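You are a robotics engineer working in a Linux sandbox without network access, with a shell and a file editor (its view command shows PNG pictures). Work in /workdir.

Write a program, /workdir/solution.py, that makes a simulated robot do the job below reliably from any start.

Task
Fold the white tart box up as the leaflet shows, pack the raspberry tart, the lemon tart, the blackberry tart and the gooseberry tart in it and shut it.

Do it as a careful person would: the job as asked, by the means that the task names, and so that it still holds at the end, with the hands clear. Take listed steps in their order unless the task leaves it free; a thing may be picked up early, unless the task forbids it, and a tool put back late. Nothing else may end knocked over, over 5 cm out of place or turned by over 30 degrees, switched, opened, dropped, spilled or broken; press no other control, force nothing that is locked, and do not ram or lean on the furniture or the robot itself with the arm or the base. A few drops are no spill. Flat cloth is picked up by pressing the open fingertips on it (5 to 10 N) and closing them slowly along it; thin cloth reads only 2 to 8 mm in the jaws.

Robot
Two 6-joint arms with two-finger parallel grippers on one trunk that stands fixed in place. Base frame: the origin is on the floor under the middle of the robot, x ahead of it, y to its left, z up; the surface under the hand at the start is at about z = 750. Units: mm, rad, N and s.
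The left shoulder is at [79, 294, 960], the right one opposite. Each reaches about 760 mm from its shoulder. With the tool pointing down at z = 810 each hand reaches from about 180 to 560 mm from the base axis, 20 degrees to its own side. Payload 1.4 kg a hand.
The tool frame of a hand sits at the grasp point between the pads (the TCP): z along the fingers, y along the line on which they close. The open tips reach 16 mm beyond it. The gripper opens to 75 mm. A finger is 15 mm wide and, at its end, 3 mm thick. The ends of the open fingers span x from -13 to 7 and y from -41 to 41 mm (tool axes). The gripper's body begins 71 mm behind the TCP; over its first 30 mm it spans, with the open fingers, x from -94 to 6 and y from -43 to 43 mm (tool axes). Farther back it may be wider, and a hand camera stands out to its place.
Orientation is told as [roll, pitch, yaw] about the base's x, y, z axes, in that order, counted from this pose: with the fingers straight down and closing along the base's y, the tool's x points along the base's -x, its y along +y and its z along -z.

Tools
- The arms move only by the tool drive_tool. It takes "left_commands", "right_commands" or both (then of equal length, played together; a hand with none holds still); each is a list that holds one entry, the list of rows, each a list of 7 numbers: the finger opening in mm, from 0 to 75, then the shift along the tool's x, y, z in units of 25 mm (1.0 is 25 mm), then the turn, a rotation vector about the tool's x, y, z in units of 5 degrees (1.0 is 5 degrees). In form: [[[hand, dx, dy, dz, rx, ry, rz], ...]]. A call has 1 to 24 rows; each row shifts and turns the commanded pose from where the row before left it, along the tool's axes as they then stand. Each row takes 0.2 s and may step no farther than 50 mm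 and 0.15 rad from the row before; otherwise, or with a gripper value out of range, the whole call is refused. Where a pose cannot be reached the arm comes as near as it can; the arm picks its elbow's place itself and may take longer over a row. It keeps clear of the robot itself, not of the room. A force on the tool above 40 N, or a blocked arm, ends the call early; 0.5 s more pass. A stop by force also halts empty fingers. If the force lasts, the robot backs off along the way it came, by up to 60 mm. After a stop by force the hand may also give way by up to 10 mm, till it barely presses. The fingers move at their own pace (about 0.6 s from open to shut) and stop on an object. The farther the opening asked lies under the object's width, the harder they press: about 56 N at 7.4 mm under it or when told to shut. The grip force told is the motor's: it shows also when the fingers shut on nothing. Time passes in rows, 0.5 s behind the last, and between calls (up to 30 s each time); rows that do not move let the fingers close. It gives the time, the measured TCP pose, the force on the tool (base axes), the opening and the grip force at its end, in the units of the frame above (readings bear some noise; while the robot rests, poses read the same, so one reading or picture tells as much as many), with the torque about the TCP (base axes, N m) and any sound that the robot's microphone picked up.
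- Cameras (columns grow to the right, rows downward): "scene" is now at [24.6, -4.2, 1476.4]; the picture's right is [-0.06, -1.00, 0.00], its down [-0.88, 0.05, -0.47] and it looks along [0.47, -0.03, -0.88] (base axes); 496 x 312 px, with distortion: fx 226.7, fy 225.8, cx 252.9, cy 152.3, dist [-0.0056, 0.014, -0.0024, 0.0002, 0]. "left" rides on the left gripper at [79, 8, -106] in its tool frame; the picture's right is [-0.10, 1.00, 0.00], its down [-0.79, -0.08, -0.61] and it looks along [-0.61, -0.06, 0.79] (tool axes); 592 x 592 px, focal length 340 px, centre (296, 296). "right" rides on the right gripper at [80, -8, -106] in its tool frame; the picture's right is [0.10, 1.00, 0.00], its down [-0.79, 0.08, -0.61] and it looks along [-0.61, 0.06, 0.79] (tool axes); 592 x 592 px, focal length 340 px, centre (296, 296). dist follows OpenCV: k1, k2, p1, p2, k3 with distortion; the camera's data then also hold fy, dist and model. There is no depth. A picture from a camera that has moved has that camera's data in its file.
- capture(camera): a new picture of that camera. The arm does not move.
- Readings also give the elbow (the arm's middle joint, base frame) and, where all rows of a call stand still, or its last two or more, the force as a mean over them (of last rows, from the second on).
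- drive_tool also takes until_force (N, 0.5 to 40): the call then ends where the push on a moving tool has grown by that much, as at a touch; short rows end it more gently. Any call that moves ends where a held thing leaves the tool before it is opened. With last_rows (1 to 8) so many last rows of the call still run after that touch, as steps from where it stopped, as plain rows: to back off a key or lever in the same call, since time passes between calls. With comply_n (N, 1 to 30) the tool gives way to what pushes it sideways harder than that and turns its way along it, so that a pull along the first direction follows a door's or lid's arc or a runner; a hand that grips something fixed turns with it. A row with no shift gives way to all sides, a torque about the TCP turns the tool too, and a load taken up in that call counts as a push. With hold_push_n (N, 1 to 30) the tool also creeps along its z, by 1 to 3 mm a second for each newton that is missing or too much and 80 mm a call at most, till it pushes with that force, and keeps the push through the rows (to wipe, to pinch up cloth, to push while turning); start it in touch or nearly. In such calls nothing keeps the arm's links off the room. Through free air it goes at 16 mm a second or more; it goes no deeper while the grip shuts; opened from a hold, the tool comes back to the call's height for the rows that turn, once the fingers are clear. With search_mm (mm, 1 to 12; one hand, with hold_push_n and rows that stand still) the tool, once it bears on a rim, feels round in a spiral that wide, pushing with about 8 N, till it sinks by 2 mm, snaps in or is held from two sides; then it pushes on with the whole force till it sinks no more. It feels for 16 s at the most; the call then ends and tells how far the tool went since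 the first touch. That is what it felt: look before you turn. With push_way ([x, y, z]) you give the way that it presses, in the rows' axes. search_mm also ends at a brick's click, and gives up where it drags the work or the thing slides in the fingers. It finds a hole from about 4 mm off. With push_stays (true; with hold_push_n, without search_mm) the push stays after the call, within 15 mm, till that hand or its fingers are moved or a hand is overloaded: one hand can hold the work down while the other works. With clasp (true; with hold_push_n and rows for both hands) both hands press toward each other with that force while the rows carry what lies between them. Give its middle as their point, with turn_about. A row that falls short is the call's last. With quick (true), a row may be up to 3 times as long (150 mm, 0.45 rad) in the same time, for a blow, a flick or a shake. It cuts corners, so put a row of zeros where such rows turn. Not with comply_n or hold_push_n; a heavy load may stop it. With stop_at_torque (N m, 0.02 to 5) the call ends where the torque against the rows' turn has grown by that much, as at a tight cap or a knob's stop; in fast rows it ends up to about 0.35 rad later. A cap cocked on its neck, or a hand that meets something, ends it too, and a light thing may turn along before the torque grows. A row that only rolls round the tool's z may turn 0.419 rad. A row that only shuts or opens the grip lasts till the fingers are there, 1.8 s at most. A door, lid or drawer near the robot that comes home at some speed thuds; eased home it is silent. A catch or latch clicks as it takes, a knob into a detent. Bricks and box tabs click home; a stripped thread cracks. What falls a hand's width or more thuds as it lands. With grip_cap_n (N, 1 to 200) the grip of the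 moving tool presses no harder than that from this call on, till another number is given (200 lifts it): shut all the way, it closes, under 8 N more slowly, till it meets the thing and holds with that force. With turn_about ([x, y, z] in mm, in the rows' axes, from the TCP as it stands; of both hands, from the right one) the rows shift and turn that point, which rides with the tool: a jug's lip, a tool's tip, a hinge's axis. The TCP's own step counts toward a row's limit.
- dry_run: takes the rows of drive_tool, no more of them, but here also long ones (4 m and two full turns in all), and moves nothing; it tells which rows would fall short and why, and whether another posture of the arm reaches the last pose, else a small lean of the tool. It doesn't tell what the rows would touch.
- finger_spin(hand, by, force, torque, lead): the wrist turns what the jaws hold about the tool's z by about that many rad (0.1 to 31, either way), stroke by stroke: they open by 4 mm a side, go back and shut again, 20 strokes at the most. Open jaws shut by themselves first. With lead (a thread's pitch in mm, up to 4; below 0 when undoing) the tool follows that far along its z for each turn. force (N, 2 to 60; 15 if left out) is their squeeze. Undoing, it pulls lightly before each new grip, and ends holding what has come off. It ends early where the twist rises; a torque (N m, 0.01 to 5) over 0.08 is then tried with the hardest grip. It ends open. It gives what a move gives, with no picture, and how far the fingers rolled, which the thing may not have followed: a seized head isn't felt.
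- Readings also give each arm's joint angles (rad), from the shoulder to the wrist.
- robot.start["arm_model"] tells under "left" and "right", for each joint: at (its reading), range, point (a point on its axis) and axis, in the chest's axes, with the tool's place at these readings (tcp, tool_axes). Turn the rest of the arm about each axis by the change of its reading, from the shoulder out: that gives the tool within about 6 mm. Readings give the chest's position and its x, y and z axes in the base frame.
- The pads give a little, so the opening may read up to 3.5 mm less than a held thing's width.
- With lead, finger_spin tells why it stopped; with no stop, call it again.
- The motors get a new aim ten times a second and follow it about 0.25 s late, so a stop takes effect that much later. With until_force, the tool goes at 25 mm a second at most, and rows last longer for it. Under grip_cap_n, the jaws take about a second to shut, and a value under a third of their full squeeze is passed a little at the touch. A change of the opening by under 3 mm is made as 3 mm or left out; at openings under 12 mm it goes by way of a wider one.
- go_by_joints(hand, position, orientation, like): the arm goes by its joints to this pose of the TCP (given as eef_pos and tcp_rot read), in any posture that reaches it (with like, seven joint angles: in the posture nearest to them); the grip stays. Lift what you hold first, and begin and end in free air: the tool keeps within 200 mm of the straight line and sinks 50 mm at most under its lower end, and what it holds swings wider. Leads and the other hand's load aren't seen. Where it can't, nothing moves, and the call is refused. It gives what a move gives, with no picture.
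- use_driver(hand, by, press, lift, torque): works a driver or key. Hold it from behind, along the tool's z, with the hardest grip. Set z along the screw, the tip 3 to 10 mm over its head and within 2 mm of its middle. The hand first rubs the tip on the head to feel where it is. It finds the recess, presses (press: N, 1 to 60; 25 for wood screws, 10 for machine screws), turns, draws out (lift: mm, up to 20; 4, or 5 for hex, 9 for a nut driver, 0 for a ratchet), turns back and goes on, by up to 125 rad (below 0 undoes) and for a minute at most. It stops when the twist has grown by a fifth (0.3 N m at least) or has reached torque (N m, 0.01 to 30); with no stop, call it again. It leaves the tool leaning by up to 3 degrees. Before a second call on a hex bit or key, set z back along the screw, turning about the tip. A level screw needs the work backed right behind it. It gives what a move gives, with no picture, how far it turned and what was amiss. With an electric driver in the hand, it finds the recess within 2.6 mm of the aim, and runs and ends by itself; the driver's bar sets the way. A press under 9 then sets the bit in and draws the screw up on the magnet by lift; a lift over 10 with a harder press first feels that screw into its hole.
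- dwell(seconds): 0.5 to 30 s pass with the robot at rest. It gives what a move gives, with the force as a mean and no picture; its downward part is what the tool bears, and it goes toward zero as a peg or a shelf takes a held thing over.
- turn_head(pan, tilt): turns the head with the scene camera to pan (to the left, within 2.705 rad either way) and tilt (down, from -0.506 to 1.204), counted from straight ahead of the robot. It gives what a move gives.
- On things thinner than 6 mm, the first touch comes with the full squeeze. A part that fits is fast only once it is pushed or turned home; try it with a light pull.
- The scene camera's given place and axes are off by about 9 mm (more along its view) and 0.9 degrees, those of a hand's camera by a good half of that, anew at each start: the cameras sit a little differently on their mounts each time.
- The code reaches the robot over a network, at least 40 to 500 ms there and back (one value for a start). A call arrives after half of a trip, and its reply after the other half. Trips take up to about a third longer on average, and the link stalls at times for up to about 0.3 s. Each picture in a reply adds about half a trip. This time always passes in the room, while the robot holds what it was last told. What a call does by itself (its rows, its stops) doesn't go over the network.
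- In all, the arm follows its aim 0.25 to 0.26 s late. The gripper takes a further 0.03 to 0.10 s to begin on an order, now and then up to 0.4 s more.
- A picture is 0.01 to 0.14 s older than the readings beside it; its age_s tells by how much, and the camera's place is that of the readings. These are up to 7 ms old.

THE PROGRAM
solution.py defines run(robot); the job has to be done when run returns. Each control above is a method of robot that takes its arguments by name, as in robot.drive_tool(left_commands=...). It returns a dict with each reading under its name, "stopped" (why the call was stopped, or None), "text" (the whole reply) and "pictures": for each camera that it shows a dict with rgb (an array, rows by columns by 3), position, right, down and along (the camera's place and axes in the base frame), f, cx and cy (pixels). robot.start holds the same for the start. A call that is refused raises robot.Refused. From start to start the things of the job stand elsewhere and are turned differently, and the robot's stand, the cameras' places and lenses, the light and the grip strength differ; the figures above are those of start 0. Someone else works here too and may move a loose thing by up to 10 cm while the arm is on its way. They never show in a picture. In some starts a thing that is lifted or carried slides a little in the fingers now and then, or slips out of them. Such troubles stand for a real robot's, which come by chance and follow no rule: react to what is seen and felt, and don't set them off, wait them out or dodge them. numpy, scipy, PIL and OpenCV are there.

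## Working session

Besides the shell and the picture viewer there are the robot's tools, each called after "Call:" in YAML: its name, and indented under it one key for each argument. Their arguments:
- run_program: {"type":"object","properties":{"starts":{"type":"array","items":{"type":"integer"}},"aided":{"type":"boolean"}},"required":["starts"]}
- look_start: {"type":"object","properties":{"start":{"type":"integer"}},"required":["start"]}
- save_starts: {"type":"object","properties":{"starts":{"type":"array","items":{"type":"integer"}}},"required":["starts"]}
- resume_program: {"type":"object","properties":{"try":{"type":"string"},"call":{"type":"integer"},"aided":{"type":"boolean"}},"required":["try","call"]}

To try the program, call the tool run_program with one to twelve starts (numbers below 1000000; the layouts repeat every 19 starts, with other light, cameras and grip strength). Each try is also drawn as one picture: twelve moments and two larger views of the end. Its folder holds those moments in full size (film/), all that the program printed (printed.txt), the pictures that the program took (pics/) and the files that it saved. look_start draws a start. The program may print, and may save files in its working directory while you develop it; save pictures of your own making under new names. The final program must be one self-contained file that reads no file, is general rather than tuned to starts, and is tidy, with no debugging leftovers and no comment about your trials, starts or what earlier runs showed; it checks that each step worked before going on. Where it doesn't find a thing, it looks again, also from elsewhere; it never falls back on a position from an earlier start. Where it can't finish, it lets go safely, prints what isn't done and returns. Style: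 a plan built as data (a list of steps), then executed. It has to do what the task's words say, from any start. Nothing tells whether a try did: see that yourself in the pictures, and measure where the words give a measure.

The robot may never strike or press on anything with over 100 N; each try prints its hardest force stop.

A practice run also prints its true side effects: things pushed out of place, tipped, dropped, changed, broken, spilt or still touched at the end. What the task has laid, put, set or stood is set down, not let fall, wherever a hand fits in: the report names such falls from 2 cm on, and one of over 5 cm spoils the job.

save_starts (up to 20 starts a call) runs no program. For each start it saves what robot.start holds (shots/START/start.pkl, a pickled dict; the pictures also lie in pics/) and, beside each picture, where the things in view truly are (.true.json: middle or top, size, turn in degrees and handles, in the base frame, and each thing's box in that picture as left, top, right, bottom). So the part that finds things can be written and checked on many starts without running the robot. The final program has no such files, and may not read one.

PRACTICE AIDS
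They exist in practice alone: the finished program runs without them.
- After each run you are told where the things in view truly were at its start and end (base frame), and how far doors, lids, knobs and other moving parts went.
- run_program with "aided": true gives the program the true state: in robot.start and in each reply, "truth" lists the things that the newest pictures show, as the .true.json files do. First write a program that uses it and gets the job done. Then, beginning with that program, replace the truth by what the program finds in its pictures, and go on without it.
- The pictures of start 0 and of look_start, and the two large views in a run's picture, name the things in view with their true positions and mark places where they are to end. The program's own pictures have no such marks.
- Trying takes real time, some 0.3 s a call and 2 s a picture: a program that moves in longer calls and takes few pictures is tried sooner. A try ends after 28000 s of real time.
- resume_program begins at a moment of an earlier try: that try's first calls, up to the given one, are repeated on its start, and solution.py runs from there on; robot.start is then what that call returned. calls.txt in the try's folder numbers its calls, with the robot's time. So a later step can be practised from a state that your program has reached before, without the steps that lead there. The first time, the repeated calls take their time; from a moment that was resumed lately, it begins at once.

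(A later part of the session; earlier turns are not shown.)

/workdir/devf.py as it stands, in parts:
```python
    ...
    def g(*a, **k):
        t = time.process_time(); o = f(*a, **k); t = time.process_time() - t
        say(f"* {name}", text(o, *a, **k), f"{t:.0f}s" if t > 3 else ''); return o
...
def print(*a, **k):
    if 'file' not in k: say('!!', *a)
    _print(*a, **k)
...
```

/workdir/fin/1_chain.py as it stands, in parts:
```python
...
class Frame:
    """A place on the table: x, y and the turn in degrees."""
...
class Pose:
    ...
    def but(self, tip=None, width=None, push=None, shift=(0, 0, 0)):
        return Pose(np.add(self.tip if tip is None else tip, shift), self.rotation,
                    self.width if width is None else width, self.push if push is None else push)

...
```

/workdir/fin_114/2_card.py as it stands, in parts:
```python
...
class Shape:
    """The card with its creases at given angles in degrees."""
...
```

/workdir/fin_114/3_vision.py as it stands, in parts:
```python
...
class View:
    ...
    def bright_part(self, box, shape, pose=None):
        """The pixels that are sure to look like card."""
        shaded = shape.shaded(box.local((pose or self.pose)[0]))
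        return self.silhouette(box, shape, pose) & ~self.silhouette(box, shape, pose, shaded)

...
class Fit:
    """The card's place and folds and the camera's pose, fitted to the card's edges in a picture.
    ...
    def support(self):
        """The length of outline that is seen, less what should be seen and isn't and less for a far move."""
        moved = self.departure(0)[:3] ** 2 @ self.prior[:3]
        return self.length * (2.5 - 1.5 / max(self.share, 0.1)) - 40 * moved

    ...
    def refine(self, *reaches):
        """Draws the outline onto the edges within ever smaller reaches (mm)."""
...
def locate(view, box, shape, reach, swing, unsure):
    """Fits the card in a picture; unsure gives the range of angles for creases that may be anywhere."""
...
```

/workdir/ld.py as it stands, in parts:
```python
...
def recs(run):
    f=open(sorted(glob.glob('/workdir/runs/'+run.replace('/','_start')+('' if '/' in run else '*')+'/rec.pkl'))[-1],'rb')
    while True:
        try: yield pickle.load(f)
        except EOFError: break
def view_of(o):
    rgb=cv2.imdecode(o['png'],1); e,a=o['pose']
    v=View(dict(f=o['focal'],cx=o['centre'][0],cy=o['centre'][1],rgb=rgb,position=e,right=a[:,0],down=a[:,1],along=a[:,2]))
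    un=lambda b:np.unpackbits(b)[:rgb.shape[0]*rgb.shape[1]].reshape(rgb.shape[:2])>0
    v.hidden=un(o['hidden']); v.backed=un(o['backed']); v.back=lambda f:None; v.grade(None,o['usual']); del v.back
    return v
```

```bash
cd /workdir && for r in 114/4 114/6 114/18 110/9 115/15 115/10 115/17 115/16 115/3; do echo $r; awk '/^== 1[01] /{p=1} /^== 12/{p=0} p' runs/${r/\//_start}/log.txt | grep -B2 -A6 dwell | grep -E '^ #' | grep -E 'g\[-?(74,-240,3|46,-240,5)\].*(w7[45].*F\[.*,(1[4-9]|2.|3.)\]|w[12])|,1[3-4].\] ' | sed -E 's/ B\[[^ ]* / /; s/ (FBe|FFe|NBe|NFe|FS|NS|FW|IW|WT|BW|LID)-?[0-9]+//g' | awk '{printf "%s |", $0} /,1[34].\] /{print ""}' | sed -E 's/ r g\[[^ ]*//g; s/ G0//g; s/#[0-9]+//g'| cut -c1-190; done; for r in 115/10 115/17 115/16 115/3; do grep -E '^== 19' runs/${r/\//_start}/log.txt; done
```

```text
114/4
  e[-1,1,-1] w74.7 F[-6,2,25] FWg67 NW66 |  e[-9,2,1] w19.1 G2 F[2,1,16] FWg67 NW164 |  e[-10,0,1] w74.5 F[-4,4,15] FWg67 NW98 |  e[3,1,-4] w40.0 F[0,0,-2] FWg67 NW91 |
  e[0,0,-1] w74.7 F[3,1,21] FWg67 NW91 |  e[5,0,0] w20.0 F[-1,2,21] FWg164 NW91 |  e[2,0,-3] w40.0 F[1,-1,-2] FWg92 NW91 |
114/6
  e[0,2,1] w74.9 F[-3,-1,20] FWg67 NW64 |  e[-6,2,3] w18.3 G3 F[3,2,16] FWg67 NW166 |  e[3,1,0] w40.2 F[1,0,-1] FWg67 NW91 |
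  e[-3,-1,2] w74.1 F[-4,5,25] FWg67 NW91 |  e[-7,0,3] w19.9 G2 F[3,2,19] FWg67 NW163 |  e[2,0,0] w40.2 F[1,1,-3] FWg67 NW90 |
  e[0,1,1] w74.5 F[-4,0,22] FWg67 NW90 |  e[-5,1,3] w19.5 F[2,1,16] FWg67 NW166 |  e[3,2,-1] w40.2 F[0,-1,-2] FWg67 NW90 |
  e[-2,-2,2] w74.9 F[5,3,20] FWg67 NW90 |  e[3,0,2] w19.9 F[-1,0,15] FWg168 NW90 |  e[-2,0,0] w40.2 F[0,-1,-2] FWg92 NW90 |
114/18
  e[-5,1,2] w74.5 F[-5,3,28] FWg65 NW64 |  e[-11,2,4] w20.0 G17 F[3,2,24] FWg65 NW155 |  e[-9,1,3] w74.5 F[-3,5,17] FWg65 NW92 |  e[2,0,-3] w40.0 F[1,0,-2] FWg65 NW91 |
  e[0,1,1] w74.8 F[1,-1,23] FWg65 NW91 |  e[5,2,2] w19.4 F[-1,-2,21] FWg167 NW91 |  e[2,3,0] w40.0 F[0,0,-2] FWg92 NW91 |
110/9
115/15
  e[-2,0,1] w74.6 F[-3,2,24] FWg67 NW67 |  e[-34,-2,13] w21.1 G21 F[0,2,25] FWg67 NW62 |  e[-36,0,13] w20.4 G18 F[-1,1,29] FWg67 NW63 |  e[-2,1,0] w74.5 F[-4,3,26] FWg67 NW68 |  e[-11,2,1] w
115/10
  e[-4,2,1] w74.5 F[-6,-5,26] FWg67 NW66 |  e[-10,0,3] w20.2 G6 F[1,0,17] FWg67 NW105 |  e[-4,3,2] w74.3 F[-8,-3,28] FWg67 NW68 |  e[-12,-1,3] w18.5 G4 F[1,-2,18] FWg67 NW104 |  e[-3,-1,1] w
115/17
  e[-5,1,2] w74.4 F[-3,-5,28] FWg63 NW67 |  e[-11,1,5] w19.2 G2 F[2,-3,20] FWg63 NW162 |
115/16
  e[-2,3,-1] w74.5 F[-7,6,25] FWg67 NW65 |  e[-9,4,1] w18.1 G1 F[1,2,16] FWg67 NW106 |  e[-3,-1,0] w74.6 F[-5,4,24] FWg67 NW68 |  e[-8,3,0] w20.2 F[2,1,16] FWg67 NW104 |  e[-6,3,0] w20.0 F[2
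115/3
  e[-4,-1,1] w74.5 F[-5,3,28] FWg67 NW64 |  e[-18,0,3] w19.8 G5 F[1,1,14] FWg67 NW111 |  e[-2,-1,1] w74.5 F[-4,3,23] FWg67 NW73 |  e[-10,2,3] w19.8 G6 F[3,2,20] FWg67 NW150 |  e[-1,2,1] w74.
== 19 shut the lid #550 t1515 B[412,-117,-13] BW33 FBe88 FFe90 FL54 FS92 FW90 FWg93 IW99 NBe88 NFe90 NS92 NW84 WT80
== 19 shut the lid #474 t1370 B[392,-138,-3] BW30 FBe87 FFe90 FL56 FS90 FW90 FWg68 IW99 LID-2 NBe87 NFe90 NS90 NW92 WT80
== 19 shut the lid #562 t1480 B[299,-109,-1] BW33 FBe88 FFe90 FL53 FS92 FW90 FWg92 IW98 NBe88 NFe90 NS92 NW91 WT81
== 19 shut the lid #501 t1358 B[399,-73,-15] BW32 FBe87 FFe90 FL55 FS90 FW90 FWg92 IW99 LID-2 NBe88 NFe90 NS92 NW89 WT80
```

```bash
cd /workdir && ./N 115/17 0 999 | awk '/^== 19/{p=1} p' | ./C | grep -v choose | cut -c1-125 | head -64
```

```text
== 19 shut the lid #474 t1370
#475 r g[-153,-273,180] e[-3,-2,-2] w75 G0 F[3,-1,0]
#476 l g[0,111,64] e[-1,0,-3] w50 G0 F[-3,2,2]
= #477 hand r25 share1.00 len568 moved[1,3,5] err[1,9,6] cam[0,0,0] FS=97/90 BW=16/30 FWg=97/68
#478 l g[0,96,34] e[0,-1,-1] w50 G0 F[-3,2,2] B[392,-138,-2]
#480 r g[-32,-315,88] e[-2,0,-3] w0 G40 F[0,2,3] B[391,-139,-2]
#482 r g[-12,-64,200] e[0,-1,0] w0 G40 F[0,-2,0] LID11
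#483 r g[-15,-24,168] e[-1,1,0] w0 G40 F[0,-2,3] LID30
#484 r g[-17,-6,129] e[7,0,11] w0 G40 F[-1,-3,7] B[399,-136,1] FWg61 LID43 NBe98
#485 r g[-20,2,102] e[10,3,16] w0 G40 F[1,0,5] B[401,-135,1] FWg36 LID55 NBe101
#487 r g[-32,-315,88] e[0,0,-1] w0 G40 F[-1,5,2] B[401,-136,2] FWg54 LID24
!! shut the lid: a wing has caught on the box
#488 l g[2,96,32] e[0,0,-1] w64 G0 F[-3,3,2]
#489 l g[2,133,82] e[1,-1,-1] w64 G0 F[-1,-1,-4]
#490 r g[-33,-315,87] e[0,0,-1] w60 G0 F[-1,5,3] BW45
#491 r g[-61,-347,124] e[8,-18,-37] w60 G0 F[2,-6,-3]
#492 l g[-130,538,180] e[3,-2,-1] w75 G0 F[0,0,-1]
! travel share right 0.66
#493 r g[-179,-261,180] e[-3,0,0] w75 G0 F[0,-1,2]
#495 r g[-153,-160,204] e[-3,-3,-1] w75 G0 F[1,-2,3]
= #496 hand r45 share1.00 len1268 moved[-5,1,0] err[1,8,2] cam[0,0,4] FS=96/89 BW=48/45 LID=22/24 FWg=98/54
#497 r g[-190,-260,180] e[0,-1,-2] w75 G0 F[-2,3,-2]
#498 l g[0,111,64] e[-4,2,-5] w50 G0 F[-5,2,1]
= #499 hand r25 share0.98 len556 moved[1,0,0] err[2,8,2] cam[0,0,-1] FS=97/89 BW=33/45 FWg=97/54
#500 l g[0,96,34] e[-1,-1,0] w50 G0 F[-2,4,3]
#501 r g[-32,-241,178] e[-2,1,-2] w0 G33 F[0,0,2]
#503 r g[-13,-39,193] e[-3,-1,0] w0 G33 F[3,-2,2] BW78 LID36
#504 r g[-15,-24,168] e[-2,-1,0] w0 G33 F[0,-2,3] BW82 LID41
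#505 r g[-17,-6,129] e[-3,1,2] w0 G33 F[-1,-2,5] B[401,-137,2] BW90 FWg49 LID48
#506 r g[-20,2,102] e[2,5,7] w0 G33 F[-3,-1,4] B[402,-136,2] BW91 FWg26 LID60 NBe98
#507 l g[0,141,54] e[2,-2,-2] w50 G0 F[4,-3,-3] NBe94
#508 l g[0,57,161] e[-1,0,0] w59 G0 F[-4,5,0] BW90 LID61
= #509 hand r15 share1.00 len400 moved[3,-1,-3] err[4,7,-1] cam[0,0,1] FS=96/89 FWg=97/26
#510 l g[0,57,161] e[1,-2,1] w59 G0 F[-6,4,-1]
#511 l g[0,57,161] e[0,0,0] w59 G0 F[3,-3,2]
#512 l g[0,62,111] e[-2,0,0] w59 G0 F[0,1,3] FL73 FWg15 LID69
#513 r g[-20,-28,132] e[2,0,2] w0 G33 F[0,1,-4]
#514 r g[0,-132,68] e[0,-2,-1] w50 G0 F[-5,2,1]
#515 r g[0,-97,38] e[-3,-1,-1] w50 G0 F[5,-1,-2]
#516 l g[0,56,97] e[-1,-3,2] w59 G0 F[-2,5,3] B[402,-138,1] FL96 FWg13 LID71
= #517 hand r10 share0.99 len660 moved[2,0,2] err[6,9,2] cam[0,0,-1] FS=96/89 FWg=98/13
#518 l g[0,50,95] e[2,-5,5] w60 G1 F[-1,5,3] B[403,-140,-1] FL105 FWg14 LID70
#519 l g[0,50,95] e[2,-4,2] w59 G0 F[2,-1,2] FWg13 LID71
#520 l g[0,50,95] e[3,-1,0] w59 G0 F[5,-3,0] FL99 FWg12 LID72
#522 l g[0,58,55] e[4,-5,-1] w74 G0 F[-4,5,4] B[404,-140,-1] FL92 LID88
#523 r g[0,-132,68] e[-1,-1,-2] w50 G0 F[1,0,-2] B[404,-139,-1]
#524 l g[0,61,100] e[-2,7,-8] w74 G0 F[0,-1,-4] B[403,-138,-1]
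#526 l g[-153,537,180] e[1,0,-1] w74 G0 F[3,1,1] FWg-16
#527 r g[-190,-262,180] e[0,-1,-2] w75 G0 F[4,-2,0]
#529 r g[-94,-115,150] e[-3,-2,-2] w75 G0 F[4,-1,1]
= #530 hand r45 share0.91 len920 moved[44,0,-3] err[51,8,-1] cam[-1,0,0] FS=96/89 BW=83/90 LID=94/88 FWg=97/-16
* see_lid [83,94,92]
#531 r g[0,58,111] e[-1,1,1] w0 G33 F[-6,-5,0]
#532 r g[0,58,51] e[-3,-1,3] w0 G33 F[-1,0,3] FL91 FWg-17 LID89
#533 r g[0,58,51] e[-2,-2,2] w0 G34 F[-1,0,8] FL90 FWg-18 LID90
#534 r g[0,58,65] e[-1,0,2] w0 G33 F[-1,-1,-2]
#535 r g[0,58,111] e[0,1,-1] w0 G33 F[2,1,-2]
#536 r g[-212,-279,180] e[-4,-3,0] w75 G0 F[4,-1,2]
#538 r g[-94,-115,150] e[-3,-2,0] w75 G0 F[4,-1,2]
= #539 hand r45 share0.85 len968 moved[-7,-1,0] err[0,9,2] cam[0,0,3] FS=96/89 BW=90/90 LID=94/90 FWg=97/-18
* see_lid [90,94,92]
!! The box is folded, packed and shut.
#540 r g[-177,-269,180] e[0,-2,-1] w75 G0 F[-3,3,-2]
== end #540 t1562
```

```bash
cd /workdir && ./N 115/17 0 999 | awk '/^== 11/{p=1} /^== 12/{p=0} p' | ./C | cut -c1-125 | head -40; ./N 115/10 0 999 | awk '/^== 10/{p=1} /^== 11/{p=0} p' | ./C | grep -E '^(=|!)|-46,-240' | grep -v r25 | cut -c1-125; grep -n "def ambiguity" -A16 fin/3_vision.py; sed -n 1,60p fin/2_card.py
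```

```text
== 11 press the far wing in #325 t997
* choose right comfort31 cost2 far wing al-25 lean0 f1
* best_place [463,-81,-18]->[415,-135,-18] hint(400, -110, -10) worth[20,19] space-15
* choose right comfort48 cost0 near side al0 lean0 f-1
#326 r g[-85,0,83] e[-2,-1,1] w55 G0 F[-4,-6,0]
= #327 hand r25 share0.92 len436 moved[4,0,1] err[4,12,3] cam[0,0,1]
#328 r g[-85,0,28] e[-1,-3,0] w55 G0 F[0,-1,2]
#329 r g[-86,0,28] e[0,-3,-2] w2 G52 F[3,5,-1] B[465,-93,-19]
#330 r g[-121,-64,28] e[0,-3,-1] w2 G52 F[2,4,-2] B[412,-144,-20]z754
#331 r g[-85,0,28] e[2,-2,0] w2 G52 F[-3,-4,1] B[416,-143,-20]z754
#332 r g[-83,0,83] e[0,-1,-1] w40 G0 F[0,1,-2] B[416,-144,-20]
#333 r g[-94,-54,133] e[-2,-5,-1] w75 G0 F[2,3,1]
= #334 hand r45 share0.94 len1080 moved[1,-2,0] err[0,7,2] cam[0,0,4]
* choose right comfort24 cost0 far wing al0 lean0 f1
* choose right comfort23 cost0 at[79,-188,133]
#335 r g[74,-219,140] e[1,-3,1] w75 G0 F[-6,-2,-1]
= #336 hand r25 share0.93 len1120 moved[-1,4,0] err[-1,11,2] cam[0,0,4]
#337 r g[74,-219,90] e[-1,-4,0] w75 G0 F[0,0,2]
#338 r g[74,-219,90] e[1,-1,0] w75 G0 F[-5,-2,0]
#339 r g[74,-219,90] e[0,0,0] w75 G0 F[3,-1,-1]
#340 r g[74,-240,3] e[-4,1,3] w75 G0 F[-3,2,12] B[411,-157,-20]z798 BW31
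#341 r g[74,-240,3] e[-4,1,3] w74 G0 F[1,2,25]
!#342 stopped in row 24 (right hand): the force on the tool passed its limit at 48 N (the readings are from after th
#343 r g[59,-240,25] e[0,0,0] w44 G0 F[-1,0,-2] B[413,-150,-26]z797 FWg72
#344 r g[74,-240,3] e[13,2,5] w74 G0 F[1,2,10] B[413,-150,-26]z798 BW30 FWg68
#345 r g[81,-240,11] e[-3,1,-2] w40 G0 F[4,2,-2] B[416,-151,-26]z796 FWg67
#346 r g[81,-240,11] e[-1,1,-2] w2 G52 F[-1,0,0] B[407,-157,-19]z796 FWg91
#347 r g[81,-215,85] e[-1,2,-2] w2 G52 F[-4,-3,1] B[413,-143,-19]z754 FWg89
#348 r g[81,-215,85] e[-2,1,-1] w2 G52 F[-4,-3,2] B[414,-144,-19]z754
#349 r g[79,-188,133] e[0,0,0] w40 G0 F[6,4,-2] B[411,-143,-21] BW32 FWg68
#350 r g[-8,-195,172] e[0,-2,0] w75 G0 F[5,2,1]
= #351 hand r45 share0.87 len852 moved[-4,-1,0] err[-1,9,3] cam[0,0,3] FWg=99/68
== 10 press the near wing in #326 t940
= #335 hand r45 share0.90 len1028 moved[3,8,1] err[5,6,2] cam[0,0,1]
#342 r g[-46,-240,5] e[-10,0,3] w20 G6 F[1,0,17] B[455,-145,-16]z799 NW105
= #353 hand r45 share0.94 len748 moved[3,0,1] err[3,4,0] cam[0,0,0] NW=72/68
#362 r g[-46,-240,5] e[-12,-1,3] w18 G4 F[1,-2,18] B[455,-143,-15]z798 BW30 NW104
= #373 hand r45 share0.96 len724 moved[4,-3,1] err[3,1,0] cam[0,0,-1] NW=73/69
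= #382 hand r45 share0.91 len1020 moved[2,-3,0] err[5,2,1] cam[0,0,0]
#390 r g[-46,-240,5] e[-13,1,2] w19 G5 F[0,1,16] B[399,-127,-9]z798 NW108
= #400 hand r45 share0.96 len628 moved[6,-5,0] err[4,-2,0] cam[0,0,-1] NW=74/71
#407 r g[-46,-240,5] e[-10,3,2] w18 G6 F[1,1,21] B[404,-129,-10]z798 NW142
= #417 hand r45 share0.97 len692 moved[3,2,-1] err[3,-1,1] cam[0,0,-1] NW=87/84
302:def ambiguity(view, box, shape, unsure):
303-    """How easily the creases' angles may be taken for quite other ones in this view."""
304-    own, total = view.silhouette(box, shape), 0.0
305-    pixel = (np.linalg.norm(box.origin - view.pose[0]) / view.focal) ** 2
306-    for name, (low, high) in unsure.items():
307-        others = [view.silhouette(box, shape.but({name: angle})) for angle in np.arange(low, high + 1, 12)
308-                  if abs(angle - shape[name]) > 15]
309-        areas = [((other != own) & view.backed & ~view.hidden).sum() * pixel for other in others]
310-        total += 1500 / (min(areas, default=np.inf) + 200)
311-    return total
312-
313-
314-def find_finger_tips(pictures):
315-    """The pixels of the two open finger tips, from pictures with changing backgrounds."""
316-    value = np.median([cv2.GaussianBlur(rgb.max(2).astype(np.float32), (0, 0), 0.6) for rgb in pictures], 0)
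317-    tips = []
318-    for left in (140, 330):
# ---------------------------------------------------------------- the card
# The box frame has its origin on the table under the middle of the base, Y toward the double front wall and
# Z up; the far side is at +X. All measures are those of the flat blank.


def oblong(x0, x1, y0, y1):
    return [(x0, y0), (x1, y0), (x1, y1), (x0, y1)]


def edge_samples(polygon, step=4.0):
    """Points along a convex polygon in the middle of the card, and their normals out of it."""
    corners = np.c_[polygon, np.full(len(polygon), CARD / 2)]
    samples = []
    for a, b in zip(corners, np.roll(corners, -1, 0)):
        length = np.linalg.norm(b - a)
        if length >= 8:
            normal = np.cross(b - a, EZ) / length
            normal *= np.sign(normal @ (a - corners.mean(0)))
            shares = np.linspace(2, length - 2, max(2, int(length / step))) / length
            samples += [(a + (b - a) * share, normal) for share in shares]
    return np.array(samples)


def half_planes(polygon):
    """The edges of a convex polygon as eight rows (normal, distance), some of them twice."""
    corners = np.array(polygon, float)
    normals = (np.roll(corners, -1, 0) - corners) @ [[0, -1], [1, 0]]
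    normals /= np.linalg.norm(normals, axis=1)[:, None] * np.sign(normals[0] @ (corners[0] - corners.mean(0)))
    return np.resize(np.c_[normals, (normals * corners).sum(1)], (8, 3))


class Panel:
    """A stiff part of the card: the panel that it hangs on, the middle of its crease and the way out from it."""

    def __init__(self, parent, hinge, out, *pieces):
        self.parent, self.hinge, self.out = parent, np.r_[hinge, CARD / 2], np.r_[out, 0.0]
        self.axis, self.pieces = np.cross(self.out, EZ), [np.array(piece, float) for piece in pieces]
        self.length = max(((piece - hinge) @ out).max() for piece in self.pieces)
        self.samples = np.concatenate([edge_samples(piece) for piece in pieces])


def make_panels():
    front_ear = np.array([(89.5, 88), (134, 88), (134, 127), (124, 147.2), (89.5, 147.2)])
    back_ear = np.array([(89.5, -88), (134, -88), (134, -124), (124, -144.6), (89.5, -144.6)])
    wing = np.array([(81.5, -147), (90, -148.7), (97, -153), (110, -168), (123, -192), (123, -291), (81.5, -308.5)])
    inner_wall = [(-84, 147.3), (84, 147.3), (81.3, 193.6), (-81.3, 193.6)]
    tabs = oblong(-62, -32.5, 193.6, 196.4), oblong(32.5, 62, 193.6, 196.4)
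    panels = {
        "base": Panel(None, (0, 0), (0, 0), oblong(-86.5, 86.5, -91.7, 91.6)),
        "front wall": Panel("base", (0, 91.6), (0, 1), oblong(-86.5, 86.5, 91.6, 140.5)),
        "wall top": Panel("front wall", (0, 140.5), (0, 1), oblong(-84, 84, 140.5, 147.3)),
        "inner wall": Panel("wall top", (0, 147.3), (0, 1), inner_wall, *tabs),
        "back wall": Panel("base", (0, -91.7), (0, -1), oblong(-86.5, 86.5, -140.8, -91.7)),
        "lid": Panel("back wall", (0, -140.8), (0, -1), oblong(-81.5, 81.5, -314, -140.8)),
        "flap": Panel("lid", (0, -314), (0, -1), [(-76, -314), (76, -314), (66, -355), (-66, -355)]),
    }
    for name, x in (("far", 1), ("near", -1)):
        side = f"{name} side"
        panels[side] = Panel("base", (86.5 * x, 0), (x, 0), oblong(86.5 * x, 135.6 * x, -88, 88))
        panels[f"{name} front ear"] = Panel(side, (110 * x, 88), (0, 1), front_ear * [x, 1])
```

```bash
cd /workdir; sed -n 72,128p fin/2_card.py
```

```text
def family(name):
    """A panel and all that hang on it."""
    return [name] + [kin for child, panel in PANELS.items() if panel.parent == name for kin in family(child)]


def rest_after(angle):
    """The angle that a crease springs back to when it has been held at this one."""
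    return max(0.0, 0.64 * (angle - 12))


class Shape:
    """The card with its creases at given angles in degrees."""

    def __init__(self, angles):
        self.angles = {name: float(angles.get(name, 0.0)) for name in PANELS}
        self.places = {"base": (np.eye(3), np.zeros(3))}
        for name, panel in PANELS.items():
            if panel.parent:
                rotation, shift = self.places[panel.parent]
                fold = about(panel.axis, self.angles[name])
                self.places[name] = rotation @ fold, rotation @ (panel.hinge - fold @ panel.hinge) + shift

    def __getitem__(self, name):
        return self.angles[name]

    def but(self, changes):
        return Shape({**self.angles, **changes})

    def point(self, name, flat):
        """Where a point of the flat blank has got to."""
        rotation, shift = self.places[name]
        return np.asarray(flat, float) @ rotation.T + shift

    def shaded(self, eye):
        """The panels that turn a steep outer face to this point. In the table's light such a face may look like wood."""
        return [name for name, (rotation, shift) in self.places.items()
                if (eye - shift) @ rotation[:, 2] < 0 and rotation[2, 2] > -0.5 and name != "inner wall"]

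    def solids(self, names):
        """The corners of the two faces of each piece of these panels."""
        for name in names:
            for piece in PANELS[name].pieces:
                yield [self.point(name, np.c_[piece, np.full(len(piece), z)]) for z in (0.0, CARD)]

    def edges(self):
        """For all edge samples: the point, the way out of the panel and the panel's normal."""
        parts = [(self.point(name, panel.samples[:, 0]), panel.samples[:, 1] @ self.places[name][0].T,
                  np.tile(self.places[name][0][:, 2], (len(panel.samples), 1))) for name, panel in PANELS.items()]
        return [np.concatenate(part) for part in zip(*parts)]

    def motion(self, crease, points, owners):
        """How points of the card move for a degree more at a crease."""
        panel = PANELS[crease]
        way = np.cross(self.places[crease][0] @ panel.axis, points - self.point(crease, panel.hinge))
        return np.radians(way) * np.isin(owners, family(crease))[:, None]
```

```bash
cd /workdir && python3 ov.py 115/17 351,539 560 full && echo ok; sed -n 150,266p fin/3_vision.py
```

```text
ok
class Fit:
    """The card's place and folds and the camera's pose, fitted to the card's edges in a picture.

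    slack tells how unsure the place is (mm, mm, degrees), loose how unsure the named creases are (degrees).
    """

    def __init__(self, view, box, shape, slack, loose=(), skip=()):
        self.view, self.pose, self.box, self.shape = view, view.pose, box, shape
        self.loose, self.skip = dict(loose), skip
        self.first = np.r_[box.values, [shape[name] for name in self.loose]]
        self.prior = np.r_[slack, list(self.loose.values()), view.spread] ** -2.0
        self.covariance, self.share, self.length = np.diag(1 / self.prior), 0.0, 0.0

    def support(self):
        """The length of outline that is seen, less what should be seen and isn't and less for a far move."""
        moved = self.departure(0)[:3] ** 2 @ self.prior[:3]
        return self.length * (2.5 - 1.5 / max(self.share, 0.1)) - 40 * moved

    def departure(self, change):
        """How far all unknowns have come from their first guesses."""
        own = np.r_[self.box.values, np.array([self.shape[name] for name in self.loose]) + change] - self.first
        return np.r_[own, rotvec(self.pose[1] @ self.view.pose[1].T), self.pose[0] - self.view.pose[0]]

    def motions(self, outline):
        """How each loose crease moves each sample."""
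        motions = np.zeros(outline.points.shape + (len(self.loose),))
        for k, name in enumerate(self.loose):
            motions[..., k] = self.shape.motion(name, outline.points, outline.owners)
        return motions

    def misses(self, outline, found, motions, change):
        """How far the samples lie from the steps found for them, and how the unknowns move them."""
        (position, rotation), across = self.pose, outline.across
        points = self.box.world(outline.points + motions @ change)
        local = (points - position) @ rotation
        pull = np.c_[across, -(across * local[:, :2]).sum(1) / local[:, 2]] / local[:, 2:] @ rotation.T
        pull *= self.view.focal
        jac = np.c_[pull[:, :2], np.radians(np.cross(points - self.box.origin, pull)[:, 2]),
                    np.einsum("ni,nik->nk", pull @ self.box.rotation, motions),
                    np.cross(pull, points - position), -pull]
        return ((self.view.project(points, self.pose) - found) * across).sum(1), jac

    def refine(self, *reaches):
        """Draws the outline onto the edges within ever smaller reaches (mm)."""
        for reach in reaches:
            outline = Outline(self.view, self.pose, self.box, self.shape, self.skip)
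            if len(outline.points) < 10:
                self.share = self.length = 0.0
                break
            pixels = max(2.5, round(reach * np.median(outline.scale)))
            found, weight = outline.nearest_steps(self.view, pixels)
            motions, change = self.motions(outline), np.zeros(len(self.loose))
            for _ in range(3):
                miss, jac = self.misses(outline, found, motions, change)
                trust = weight * outline.weight / (4 + 4 * (miss / max(pixels / 4, 0.8, outline.scale.mean() * 0.7)) ** 2)
                self.covariance = np.linalg.inv(np.diag(self.prior) + jac.T @ (jac * trust[:, None]))
                step = -self.covariance @ (self.prior * self.departure(change) + jac.T @ (trust * miss))
                self.box, change = Frame(*(self.box.values + step[:3])), change + step[3:-6]
                self.pose = self.pose[0] + step[-3:], turn(step[-6:-3]) @ self.pose[1]
            hits = (np.abs(miss) < 1.0 + outline.scale) & (weight > 0)
            self.length, self.share = 4.0 * hits.sum(), hits.sum() / max((hits | outline.sure).sum(), 20)
            self.shape = self.shape.but({name: self.shape[name] + more for name, more in zip(self.loose, change)})
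        return self

    def foresee(self):
        """How unsure the place (mm) and creases (degrees) would stay after this picture, and the outline's length."""
        outline = Outline(self.view, self.pose, self.box, self.shape)
        jac = self.misses(outline, outline.pixels, self.motions(outline), np.zeros(len(self.loose)))[1]
        weight = outline.weight * (outline.weight > 0.3)
        information = np.diag(self.prior) + jac.T @ (jac * weight[:, None]) / 16
        return np.sqrt(np.diag(np.linalg.inv(information))[:-6]), 4 * weight.sum()

    def likely(self, shape, name, angles):
        """The three of these angles of a crease at which the card covers more card and less wood than nearby."""
        view, votes = self.view, self.view.votes()
        totals = np.array([votes[view.bright_part(self.box, shape.but({name: angle}), self.pose)].sum()
                           for angle in angles])
        peaks = np.flatnonzero((totals >= np.r_[totals[1:], -np.inf]) & (totals > np.r_[-np.inf, totals[:-1]]))
        return angles[peaks[np.argsort(-totals[peaks])[:3]]]


def spread_of(reach, step):
    return np.arange(-round(reach / step), round(reach / step) + 1) * step


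def align(view, box, shape, reach, swing, skip=()):
    """Fits the card in one picture when it may have slid by reach (mm) and turned by swing (degrees)."""
    slack, outline = [reach, reach, swing], Outline(view, view.pose, box, shape, skip)
    if len(outline.points) < 10:
        return Fit(view, box, shape, slack, skip=skip)
    scale = np.percentile(outline.scale, 75)
    step = max(min(reach / 8, 14), 2 / scale)
    some = slice(None, None, len(outline.points) // 100 + 1)
    outward = np.c_[outline.across, np.zeros(len(outline.across))] @ view.pose[1].T @ box.rotation
    outward *= (0.8 * step * scale / outline.scale)[:, None]
    pairs = np.array([outline.points - outward, outline.points + outward])[:, some]
    pivot = np.average(outline.points, 0, outline.scale ** 2) * [1, 1, 0]
    smooth = cv2.GaussianBlur(np.clip(view.tone, 0.2, 0.7), (0, 0), 0.4 * step * scale)
    smooth[view.hidden] = smooth[[0, -1]] = smooth[:, [0, -1]] = np.nan
    shifts = np.array([(x, y, 0) for x, y in product(spread_of(reach, step), repeat=2)])
    places, scores = [], []
    for yaw in box.values[2] + spread_of(swing, step / 2.8):
        origins = box.world(pivot) + shifts - about(EZ, yaw) @ pivot
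        inner, outer = view.at(smooth, view.project((pairs @ about(EZ, yaw).T)[:, None] + origins[:, None]))
        scores.append(np.nan_to_num(inner - outer) @ outline.weight[some])
        places.append(np.c_[origins[:, :2], np.full(len(origins), yaw)])
    places, scores = np.concatenate(places), np.concatenate(scores)
    fits = [Fit(view, box, shape, slack, skip=skip).refine(8, 5, 3, 2, 2)]
    while len(fits) < 5 and not (len(fits) > 1 and reach < 50 and fits[-1].share > 0.85):
        best = places[scores.argmax()]
        scores[np.linalg.norm((places - best) * [1, 1, 2.8], axis=1) < 2.5 * step] = -np.inf
        fits.append(Fit(view, box, shape, slack, skip=skip))
        fits[-1].box = Frame(*best)
        fits[-1].refine(2 * step, 1.2 * step, 0.7 * step, 2, 2)
    return max(fits, key=Fit.support)
```

View /workdir/v/a.png

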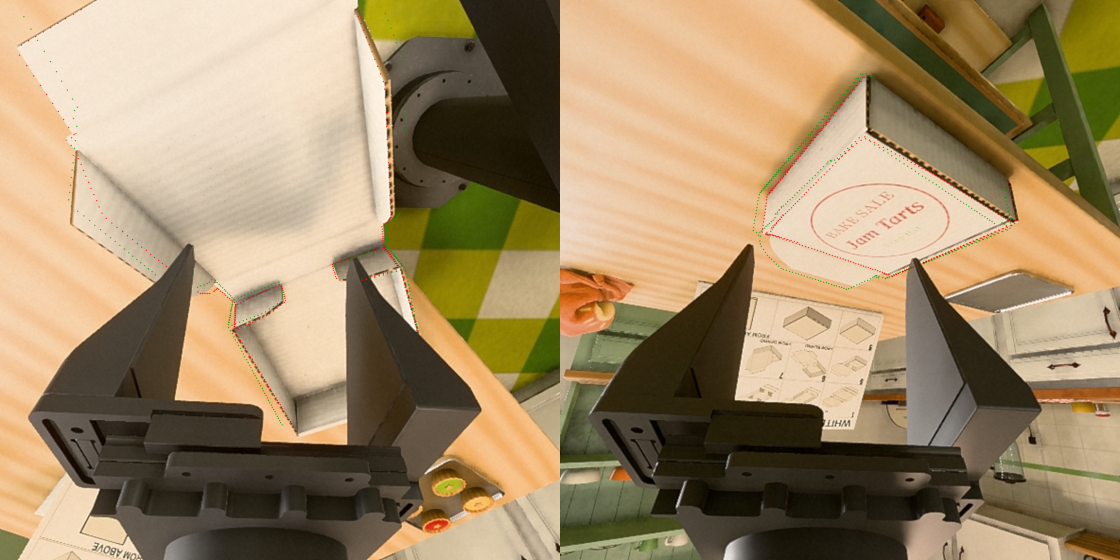

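```bash
cd /workdir && sed -n 1,149p fin/3_vision.py; cat > t_w.py <<'E'
from ld import *
run,n,name=sys.argv[1],int(sys.argv[2]),sys.argv[3]
R=list(recs(run)); o=[o for o in R if o['control']=='view' and o['n']==n][0]; a=[r['args'] for r in R if r['control']=='locate' and r['n']==n][0]
v=view_of(o); f=locate(v,Frame(*o['box']),Shape(o['angles']),*a); print(a,f.shape[name],f.share,f.length)
votes=v.votes()
for ang in range(40,120,8):
    sh=f.shape.but({name:ang}); g=Fit(v,f.box,sh,[10,10,3],{name:8}); g.pose=f.pose; g.refine(7,5,3,2,2)
    print(ang,round(votes[v.bright_part(f.box,sh,f.pose)].sum()),round(g.shape[name]),round(g.share,2),g.length,round(g.support()))
E
python3 t_w.py 115/17 351 "far wing"
```

```text
# ---------------------------------------------------------------- seeing


def project(points, pose, focal, centre):
    local = (points - pose[0]) @ pose[1]
    return local[..., :2] / np.maximum(local[..., 2:], 1e-3) * focal + centre


class View:
    """A picture without distortion, its camera's pose and how unsure that is (rad, mm)."""

    def __init__(self, picture):
        self.focal = float(picture["f"])
        self.centre = np.array([picture["cx"], picture["cy"]], float)
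        self.rgb = np.ascontiguousarray(picture["rgb"])
        if "dist" in picture:
            lens = np.array([[self.focal, 0, self.centre[0]], [0, picture["fy"], self.centre[1]], [0, 0, 1]])
            plain = np.array([[self.focal, 0, self.centre[0]], [0, self.focal, self.centre[1]], [0, 0, 1]])
            self.rgb = cv2.undistort(self.rgb, lens, np.array(picture["dist"], float), None, plain)
        axes = np.array([picture["right"], picture["down"], picture["along"]]).T
        self.pose, self.spread = (np.array(picture["position"], float), orthonormal(axes)), np.repeat([0.02, 5.0], 3)
        self.size = np.array(self.rgb.shape[1::-1])
        light = np.log(cv2.GaussianBlur(self.rgb.astype(np.float32), (0, 0), 0.7) + 10)
        # Green and blue against red: these tell the card from the wood also in shadows.
        self.tint = light[..., 1:] - light[..., :1]
        bright = light.max(2)
        self.dark = cv2.dilate((bright < np.percentile(bright, 75) - 1.0).astype(np.uint8), np.ones((3, 3), np.uint8)) > 0
        self.hidden, self.backed = np.zeros(self.rgb.shape[:2], bool), np.ones(self.rgb.shape[:2], bool)
        self.tone, self.wood, self.white = None, np.array([-0.22, -0.6]), np.array([-0.08, -0.2])

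    def project(self, points, pose=None):
        return project(points, pose or self.pose, self.focal, self.centre)

    def at(self, image, pixels):
        """An image's values at these pixels, or at the nearest ones in it."""
        columns, rows = np.moveaxis(np.clip(pixels + 0.5, 0, self.size - 1).astype(int), -1, 0)
        return image[rows, columns]

    def shows(self, points, pose=None, border=4):
        """Whether points lie in the picture and not behind the robot."""
        pixels = self.project(points, pose)
        return ((pixels > border) & (pixels < self.size - 1 - border)).all(-1) & ~self.at(self.hidden, pixels)

    def hide(self, balls):
        """Marks what these balls cover."""
        mask, depths = self.hidden.astype(np.uint8), (balls[:, :3] - self.pose[0]) @ self.pose[1][:, 2]
        for pixel, depth, radius in zip(self.project(balls[:, :3]), depths, balls[:, 3]):
            if depth > radius + 5:
                stretch = np.hypot(1, np.linalg.norm(pixel - self.centre) / self.focal)
                if stretch < 3:
                    size = int(self.focal * radius * stretch / np.sqrt(depth ** 2 - radius ** 2)) + 1
                    cv2.circle(mask, (int(pixel[0]), int(pixel[1])), size, 1, -1)
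        self.hidden = mask > 0

    def back(self, is_wood):
        """Finds the pixels with bare table behind them."""
        pixels = np.stack(np.meshgrid(*(np.arange(3.5, count, 8) for count in self.size)), -1)
        rays = np.dstack([(pixels - self.centre) / self.focal, np.ones(pixels.shape[:2])]) @ self.pose[1].T
        wood = is_wood(self.pose[0] + rays * (TABLE - self.pose[0][2]) / np.minimum(rays[..., 2:], -1e-3))
        self.backed = cv2.resize(wood.astype(np.uint8), tuple(self.size), interpolation=cv2.INTER_NEAREST) > 0

    def grade(self, is_wood, usual=None):
        """Sets the tone: 0 for wood, 1 for card. Where one of them hardly shows, the camera's usual tints serve."""
        self.back(is_wood)
        tints = self.tint[self.backed & ~self.hidden & ~self.dark & (self.tint[..., 1] > -1.1)]
        if len(tints) > 500:
            level = np.percentile(tints[:, 1], [8, 97]).mean()
            self.wood, self.white = (np.median(tints[side * (tints[:, 1] - level) >= 0], 0) for side in (-1, 1))
        if usual is not None and (len(tints) <= 500 or np.abs([self.wood, self.white] - usual).max() > 0.12):
            self.wood, self.white = usual
        self.tone = (self.tint[..., 1] - self.wood[1]) / max(self.white[1] - self.wood[1], 0.15)

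    def votes(self):
        """For each pixel, from -1 to 1, how much it speaks for card standing before the table."""
        votes = np.clip((self.tone - 0.45) * 5, -1, 1) * ~(self.hidden | self.dark)
        return np.where(self.backed, votes, np.minimum(votes, 0))

    def bright_part(self, box, shape, pose=None):
        """The pixels that are sure to look like card."""
        shaded = shape.shaded(box.local((pose or self.pose)[0]))
        return self.silhouette(box, shape, pose) & ~self.silhouette(box, shape, pose, shaded)

    def silhouette(self, box, shape, pose=None, names=PANELS):
        """The pixels that the card covers."""
        position, rotation = pose or self.pose
        mask = np.zeros(self.hidden.shape, np.uint8)
        for faces in shape.solids(names):
            corners = [corner for face in faces for corner in in_front(box.world(face), position, rotation[:, 2])]
            if len(corners) > 2:
                pixels = np.round(self.project(np.array(corners), pose) * 4).astype(np.int32)
                cv2.fillConvexPoly(mask, cv2.convexHull(pixels), 1, shift=2)
        return mask > 0


def in_front(polygon, position, along):
    """The part of a polygon that lies before a camera."""
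    depth = (polygon - position) @ along - 15
    kept = []
    for i in range(len(polygon)):
        if depth[i - 1] * depth[i] < 0:
            kept.append(polygon[i] + (polygon[i - 1] - polygon[i]) * depth[i] / (depth[i] - depth[i - 1]))
        if depth[i] >= 0:
            kept.append(polygon[i])
    return kept


class Outline:
    """Those edge samples of the card that a camera sees against the background or against a shaded face."""

    def __init__(self, view, pose, box, shape, skip=()):
        points, out, normals = shape.edges()

        def pixels_of(shift):
            return view.project(box.world(points + shift), pose)

        pixels = pixels_of(0)
        tangent = pixels_of(np.cross(out, normals)) - pixels
        length = np.linalg.norm(tangent, axis=1) + 1e-9
        across = np.c_[-tangent[:, 1], tangent[:, 0]] / length[:, None]
        across *= np.sign(((pixels_of(out) - pixels) * across).sum(1))[:, None]
        points = points + normals * np.sign(((pixels_of(normals) - pixels) * across).sum(1))[:, None] * CARD / 2
        pixels, shaded = pixels_of(0), shape.shaded(box.local(pose[0]))
        covered, shade = view.silhouette(box, shape, pose), view.silhouette(box, shape, pose, shaded)

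        def all_in(mask, *offsets):
            return np.all([view.at(mask, pixels + offset * across) for offset in offsets], 0)

        depth = (box.world(points) - pose[0]) @ pose[1][:, 2]
        seen = view.shows(box.world(points), pose, 8) & (depth > 30) & ~np.isin(OWNERS, list(skip))
        rim = np.isin(OWNERS, shaded) & all_in(covered & ~shade, 2, 4) & all_in(shade, -2)
        seen &= rim | all_in(~covered & ~view.dark, 2, 4)
        backed, doubtful = (rim | all_in(view.backed, 3))[seen], all_in(shade, -2)[seen]
        across[rim] *= -1
        self.points, self.pixels, self.across, self.owners = points[seen], pixels[seen], across[seen], OWNERS[seen]
        self.scale, self.sure = view.focal / depth[seen], backed & ~doubtful
        self.weight = np.minimum(length[seen], 1.0) * np.where(backed, 1.0, 0.3) * np.where(doubtful, 0.6, 1.0)

    def nearest_steps(self, view, reach):
        """The strongest step from card to wood within reach (pixels) of each sample, and a weight for it."""
        offsets = np.arange(-reach - 1.5, reach + 1.51, 0.25)
        line = self.pixels[:, None] + self.across[:, None] * offsets[None, :, None]
        profile = np.maximum(map_coordinates(view.tone, [line[..., 1], line[..., 0]], order=1, mode="nearest"), -0.15)
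        steps = profile[:, :-12] - profile[:, 12:]
        best, height = steps.argmax(1), steps.max(1)
        inner = profile[np.arange(len(best)), best]
        weight = np.clip(height / 0.45, 0, 1) * (height > 0.12) * (inner > 0.25) * (best > 0) * (best < steps.shape[1] - 1)
        return self.pixels + self.across * offsets[6:-6][best][:, None], weight


(45, 12, {'far wing': (0, 116)}) 98.74978871104743 0.8729508196721312 852.0
40 80696 41 0.89 844.0 688
48 80682 52 0.9 864.0 726
56 80477 58 0.9 856.0 712
64 80100 73 0.99 956.0 938
72 79941 73 0.99 956.0 938
80 79232 73 0.99 956.0 938
88 78240 90 0.88 856.0 682
96 77158 95 0.88 848.0 668
104 75911 103 0.88 852.0 672
112 74627 111 0.87 840.0 648
```

```bash
cd /workdir && cp -r fin fin_115 && grep -n "WINGS = " fin_094/8_steps.py fin_102/8_steps.py; for top in 138 150; do sed -i -E "s/fold_flap\(rig, name, [0-9]+, WINGS\[name\]\)/fold_flap(rig, name, $top, WINGS[name])/" fin/8_steps.py; echo top $top; for r in 115/15 115/10 115/17 115/16 115/3 114/4 114/6 114/8 114/18; do (echo $r $(python3 dry.py $r 8 10 | grep -E 'best_place|wing al|^!' | grep -v folded | sed -E 's/\* best_place .*->//; s/hint\(.*\)//; s/\* choose right//; s/ (near|far) wing//' )) & [ $(jobs -r | wc -l) -ge 2 ] && wait -n; done; wait; done
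```

```text
top 138
115/15 [530,-70,-28] worth[10] space17 10s comfort16 cost6 al5 lean-48 f-1 [530,-150,-78] worth[18] space23 5s comfort23 cost2 al-5 lean36 f1
115/17 [530,-45,-28] worth[14] space64 5s comfort22 cost6 al5 lean-48 f-1 [515,-75,-70] worth[18] space14 6s comfort25 cost2 al-5 lean36 f1
115/10 [365,-295,44] worth[16] space-35 27s comfort23 cost4 al5 lean12 f1 [515,-75,-70] worth[18] space14 9s comfort27 cost2 al-5 lean36 f1
115/16 [320,-270,52] worth[16] space-10 21s comfort22 cost4 al5 lean0 f1 [530,-150,-78] worth[18] space12 3s comfort24 cost2 al-5 lean36 f1
115/3 [365,-245,52] worth[16] space-35 24s comfort25 cost4 al5 lean12 f1 [515,-100,-70] worth[18] space14 6s comfort22 cost2 al-5 lean36 f1
114/4 [470,-20,-12] worth[0] space22 14s comfort19 cost19 al-40 lean-48 f1 [440,25,-38] worth[17] space25 comfort21 cost3 al-5 lean60 f1
114/6 [440,-295,52] worth[17] space32 17s comfort20 cost3 al-20 lean24 f1 [530,-150,-78] worth[18] space21 3s comfort25 cost2 al-5 lean36 f1
114/18 [305,-345,20] worth[-9] space-10 12s comfort1 cost10 al-20 lean-24 f1 ! tight right arms590 joints0.6 body168 things73 at[-67,-156,158] [470,25,-46] worth[18] space24 comfort23 cost2 al-5 lean48 f1
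114/8 [320,-245,52] worth[16] space5 25s comfort19 cost3 al30 lean0 f1 [515,-75,-70] worth[18] space14 6s comfort32 cost2 al-5 lean36 f1
top 150
115/15 [500,-120,-28] worth[-20] space14 19s comfort-9 cost11 al30 lean-36 f-1 ! tight right arms609 joints-4.6 body190 things-2 at[-65,-194,62] [530,-150,-86] worth[15] space17 3s comfort25 cost5 al-5 lean24 f1
115/10 [365,-345,52] worth[11] space-35 19s comfort20 cost9 al-20 lean24 f1 [530,-125,-86] worth[15] space25 7s comfort22 cost5 al20 lean24 f1
115/17 [515,5,-28] worth[-3] space47 4s comfort8 cost11 al30 lean-36 f-1 [530,-150,-86] worth[15] space25 4s comfort23 cost5 al-5 lean24 f1
115/16 [335,-345,52] worth[13] space10 15s comfort24 cost7 al5 lean12 f1 [530,-125,-78] worth[14] space12 comfort30 cost6 al20 lean36 f1 ! travel share right 0.64
115/3 [380,-345,52] worth[5] space-20 16s comfort14 cost10 al-40 lean24 f1 [530,-75,-78] worth[16] space23 4s comfort20 cost4 al20 lean24 f1
114/4 [470,5,-20] worth[-10] space12 11s comfort1 cost11 al-40 lean-36 f-1 ! tight right arms554 joints0.3 body175 things81 at[-65,-257,92] [440,0,-70] worth[16] space0 13s comfort20 cost4 al20 lean24 f1
114/6 [365,-295,52] worth[10] space-35 13s comfort19 cost9 al30 lean24 f1 [530,-150,-86] worth[15] space17 comfort30 cost5 al-5 lean24 f1
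114/18 [455,5,-20] worth[-25] space17 19s comfort-16 cost9 al-20 lean-36 f-1 ! tight right arms399 joints11.9 body23 things163 at[-101,-235,90] ! tight right arms517 joints-1.8 body172 things-7 at[-65,-227,102] [500,25,-62] worth[14] space11 comfort39 cost6 al20 lean36 f1 ! travel share right 0.66
114/8 [350,-270,52] worth[-3] space35 18s comfort6 cost10 al-40 lean24 f1 [515,0,-70] worth[15] space14 5s comfort19 cost4 al20 lean24 f1
```

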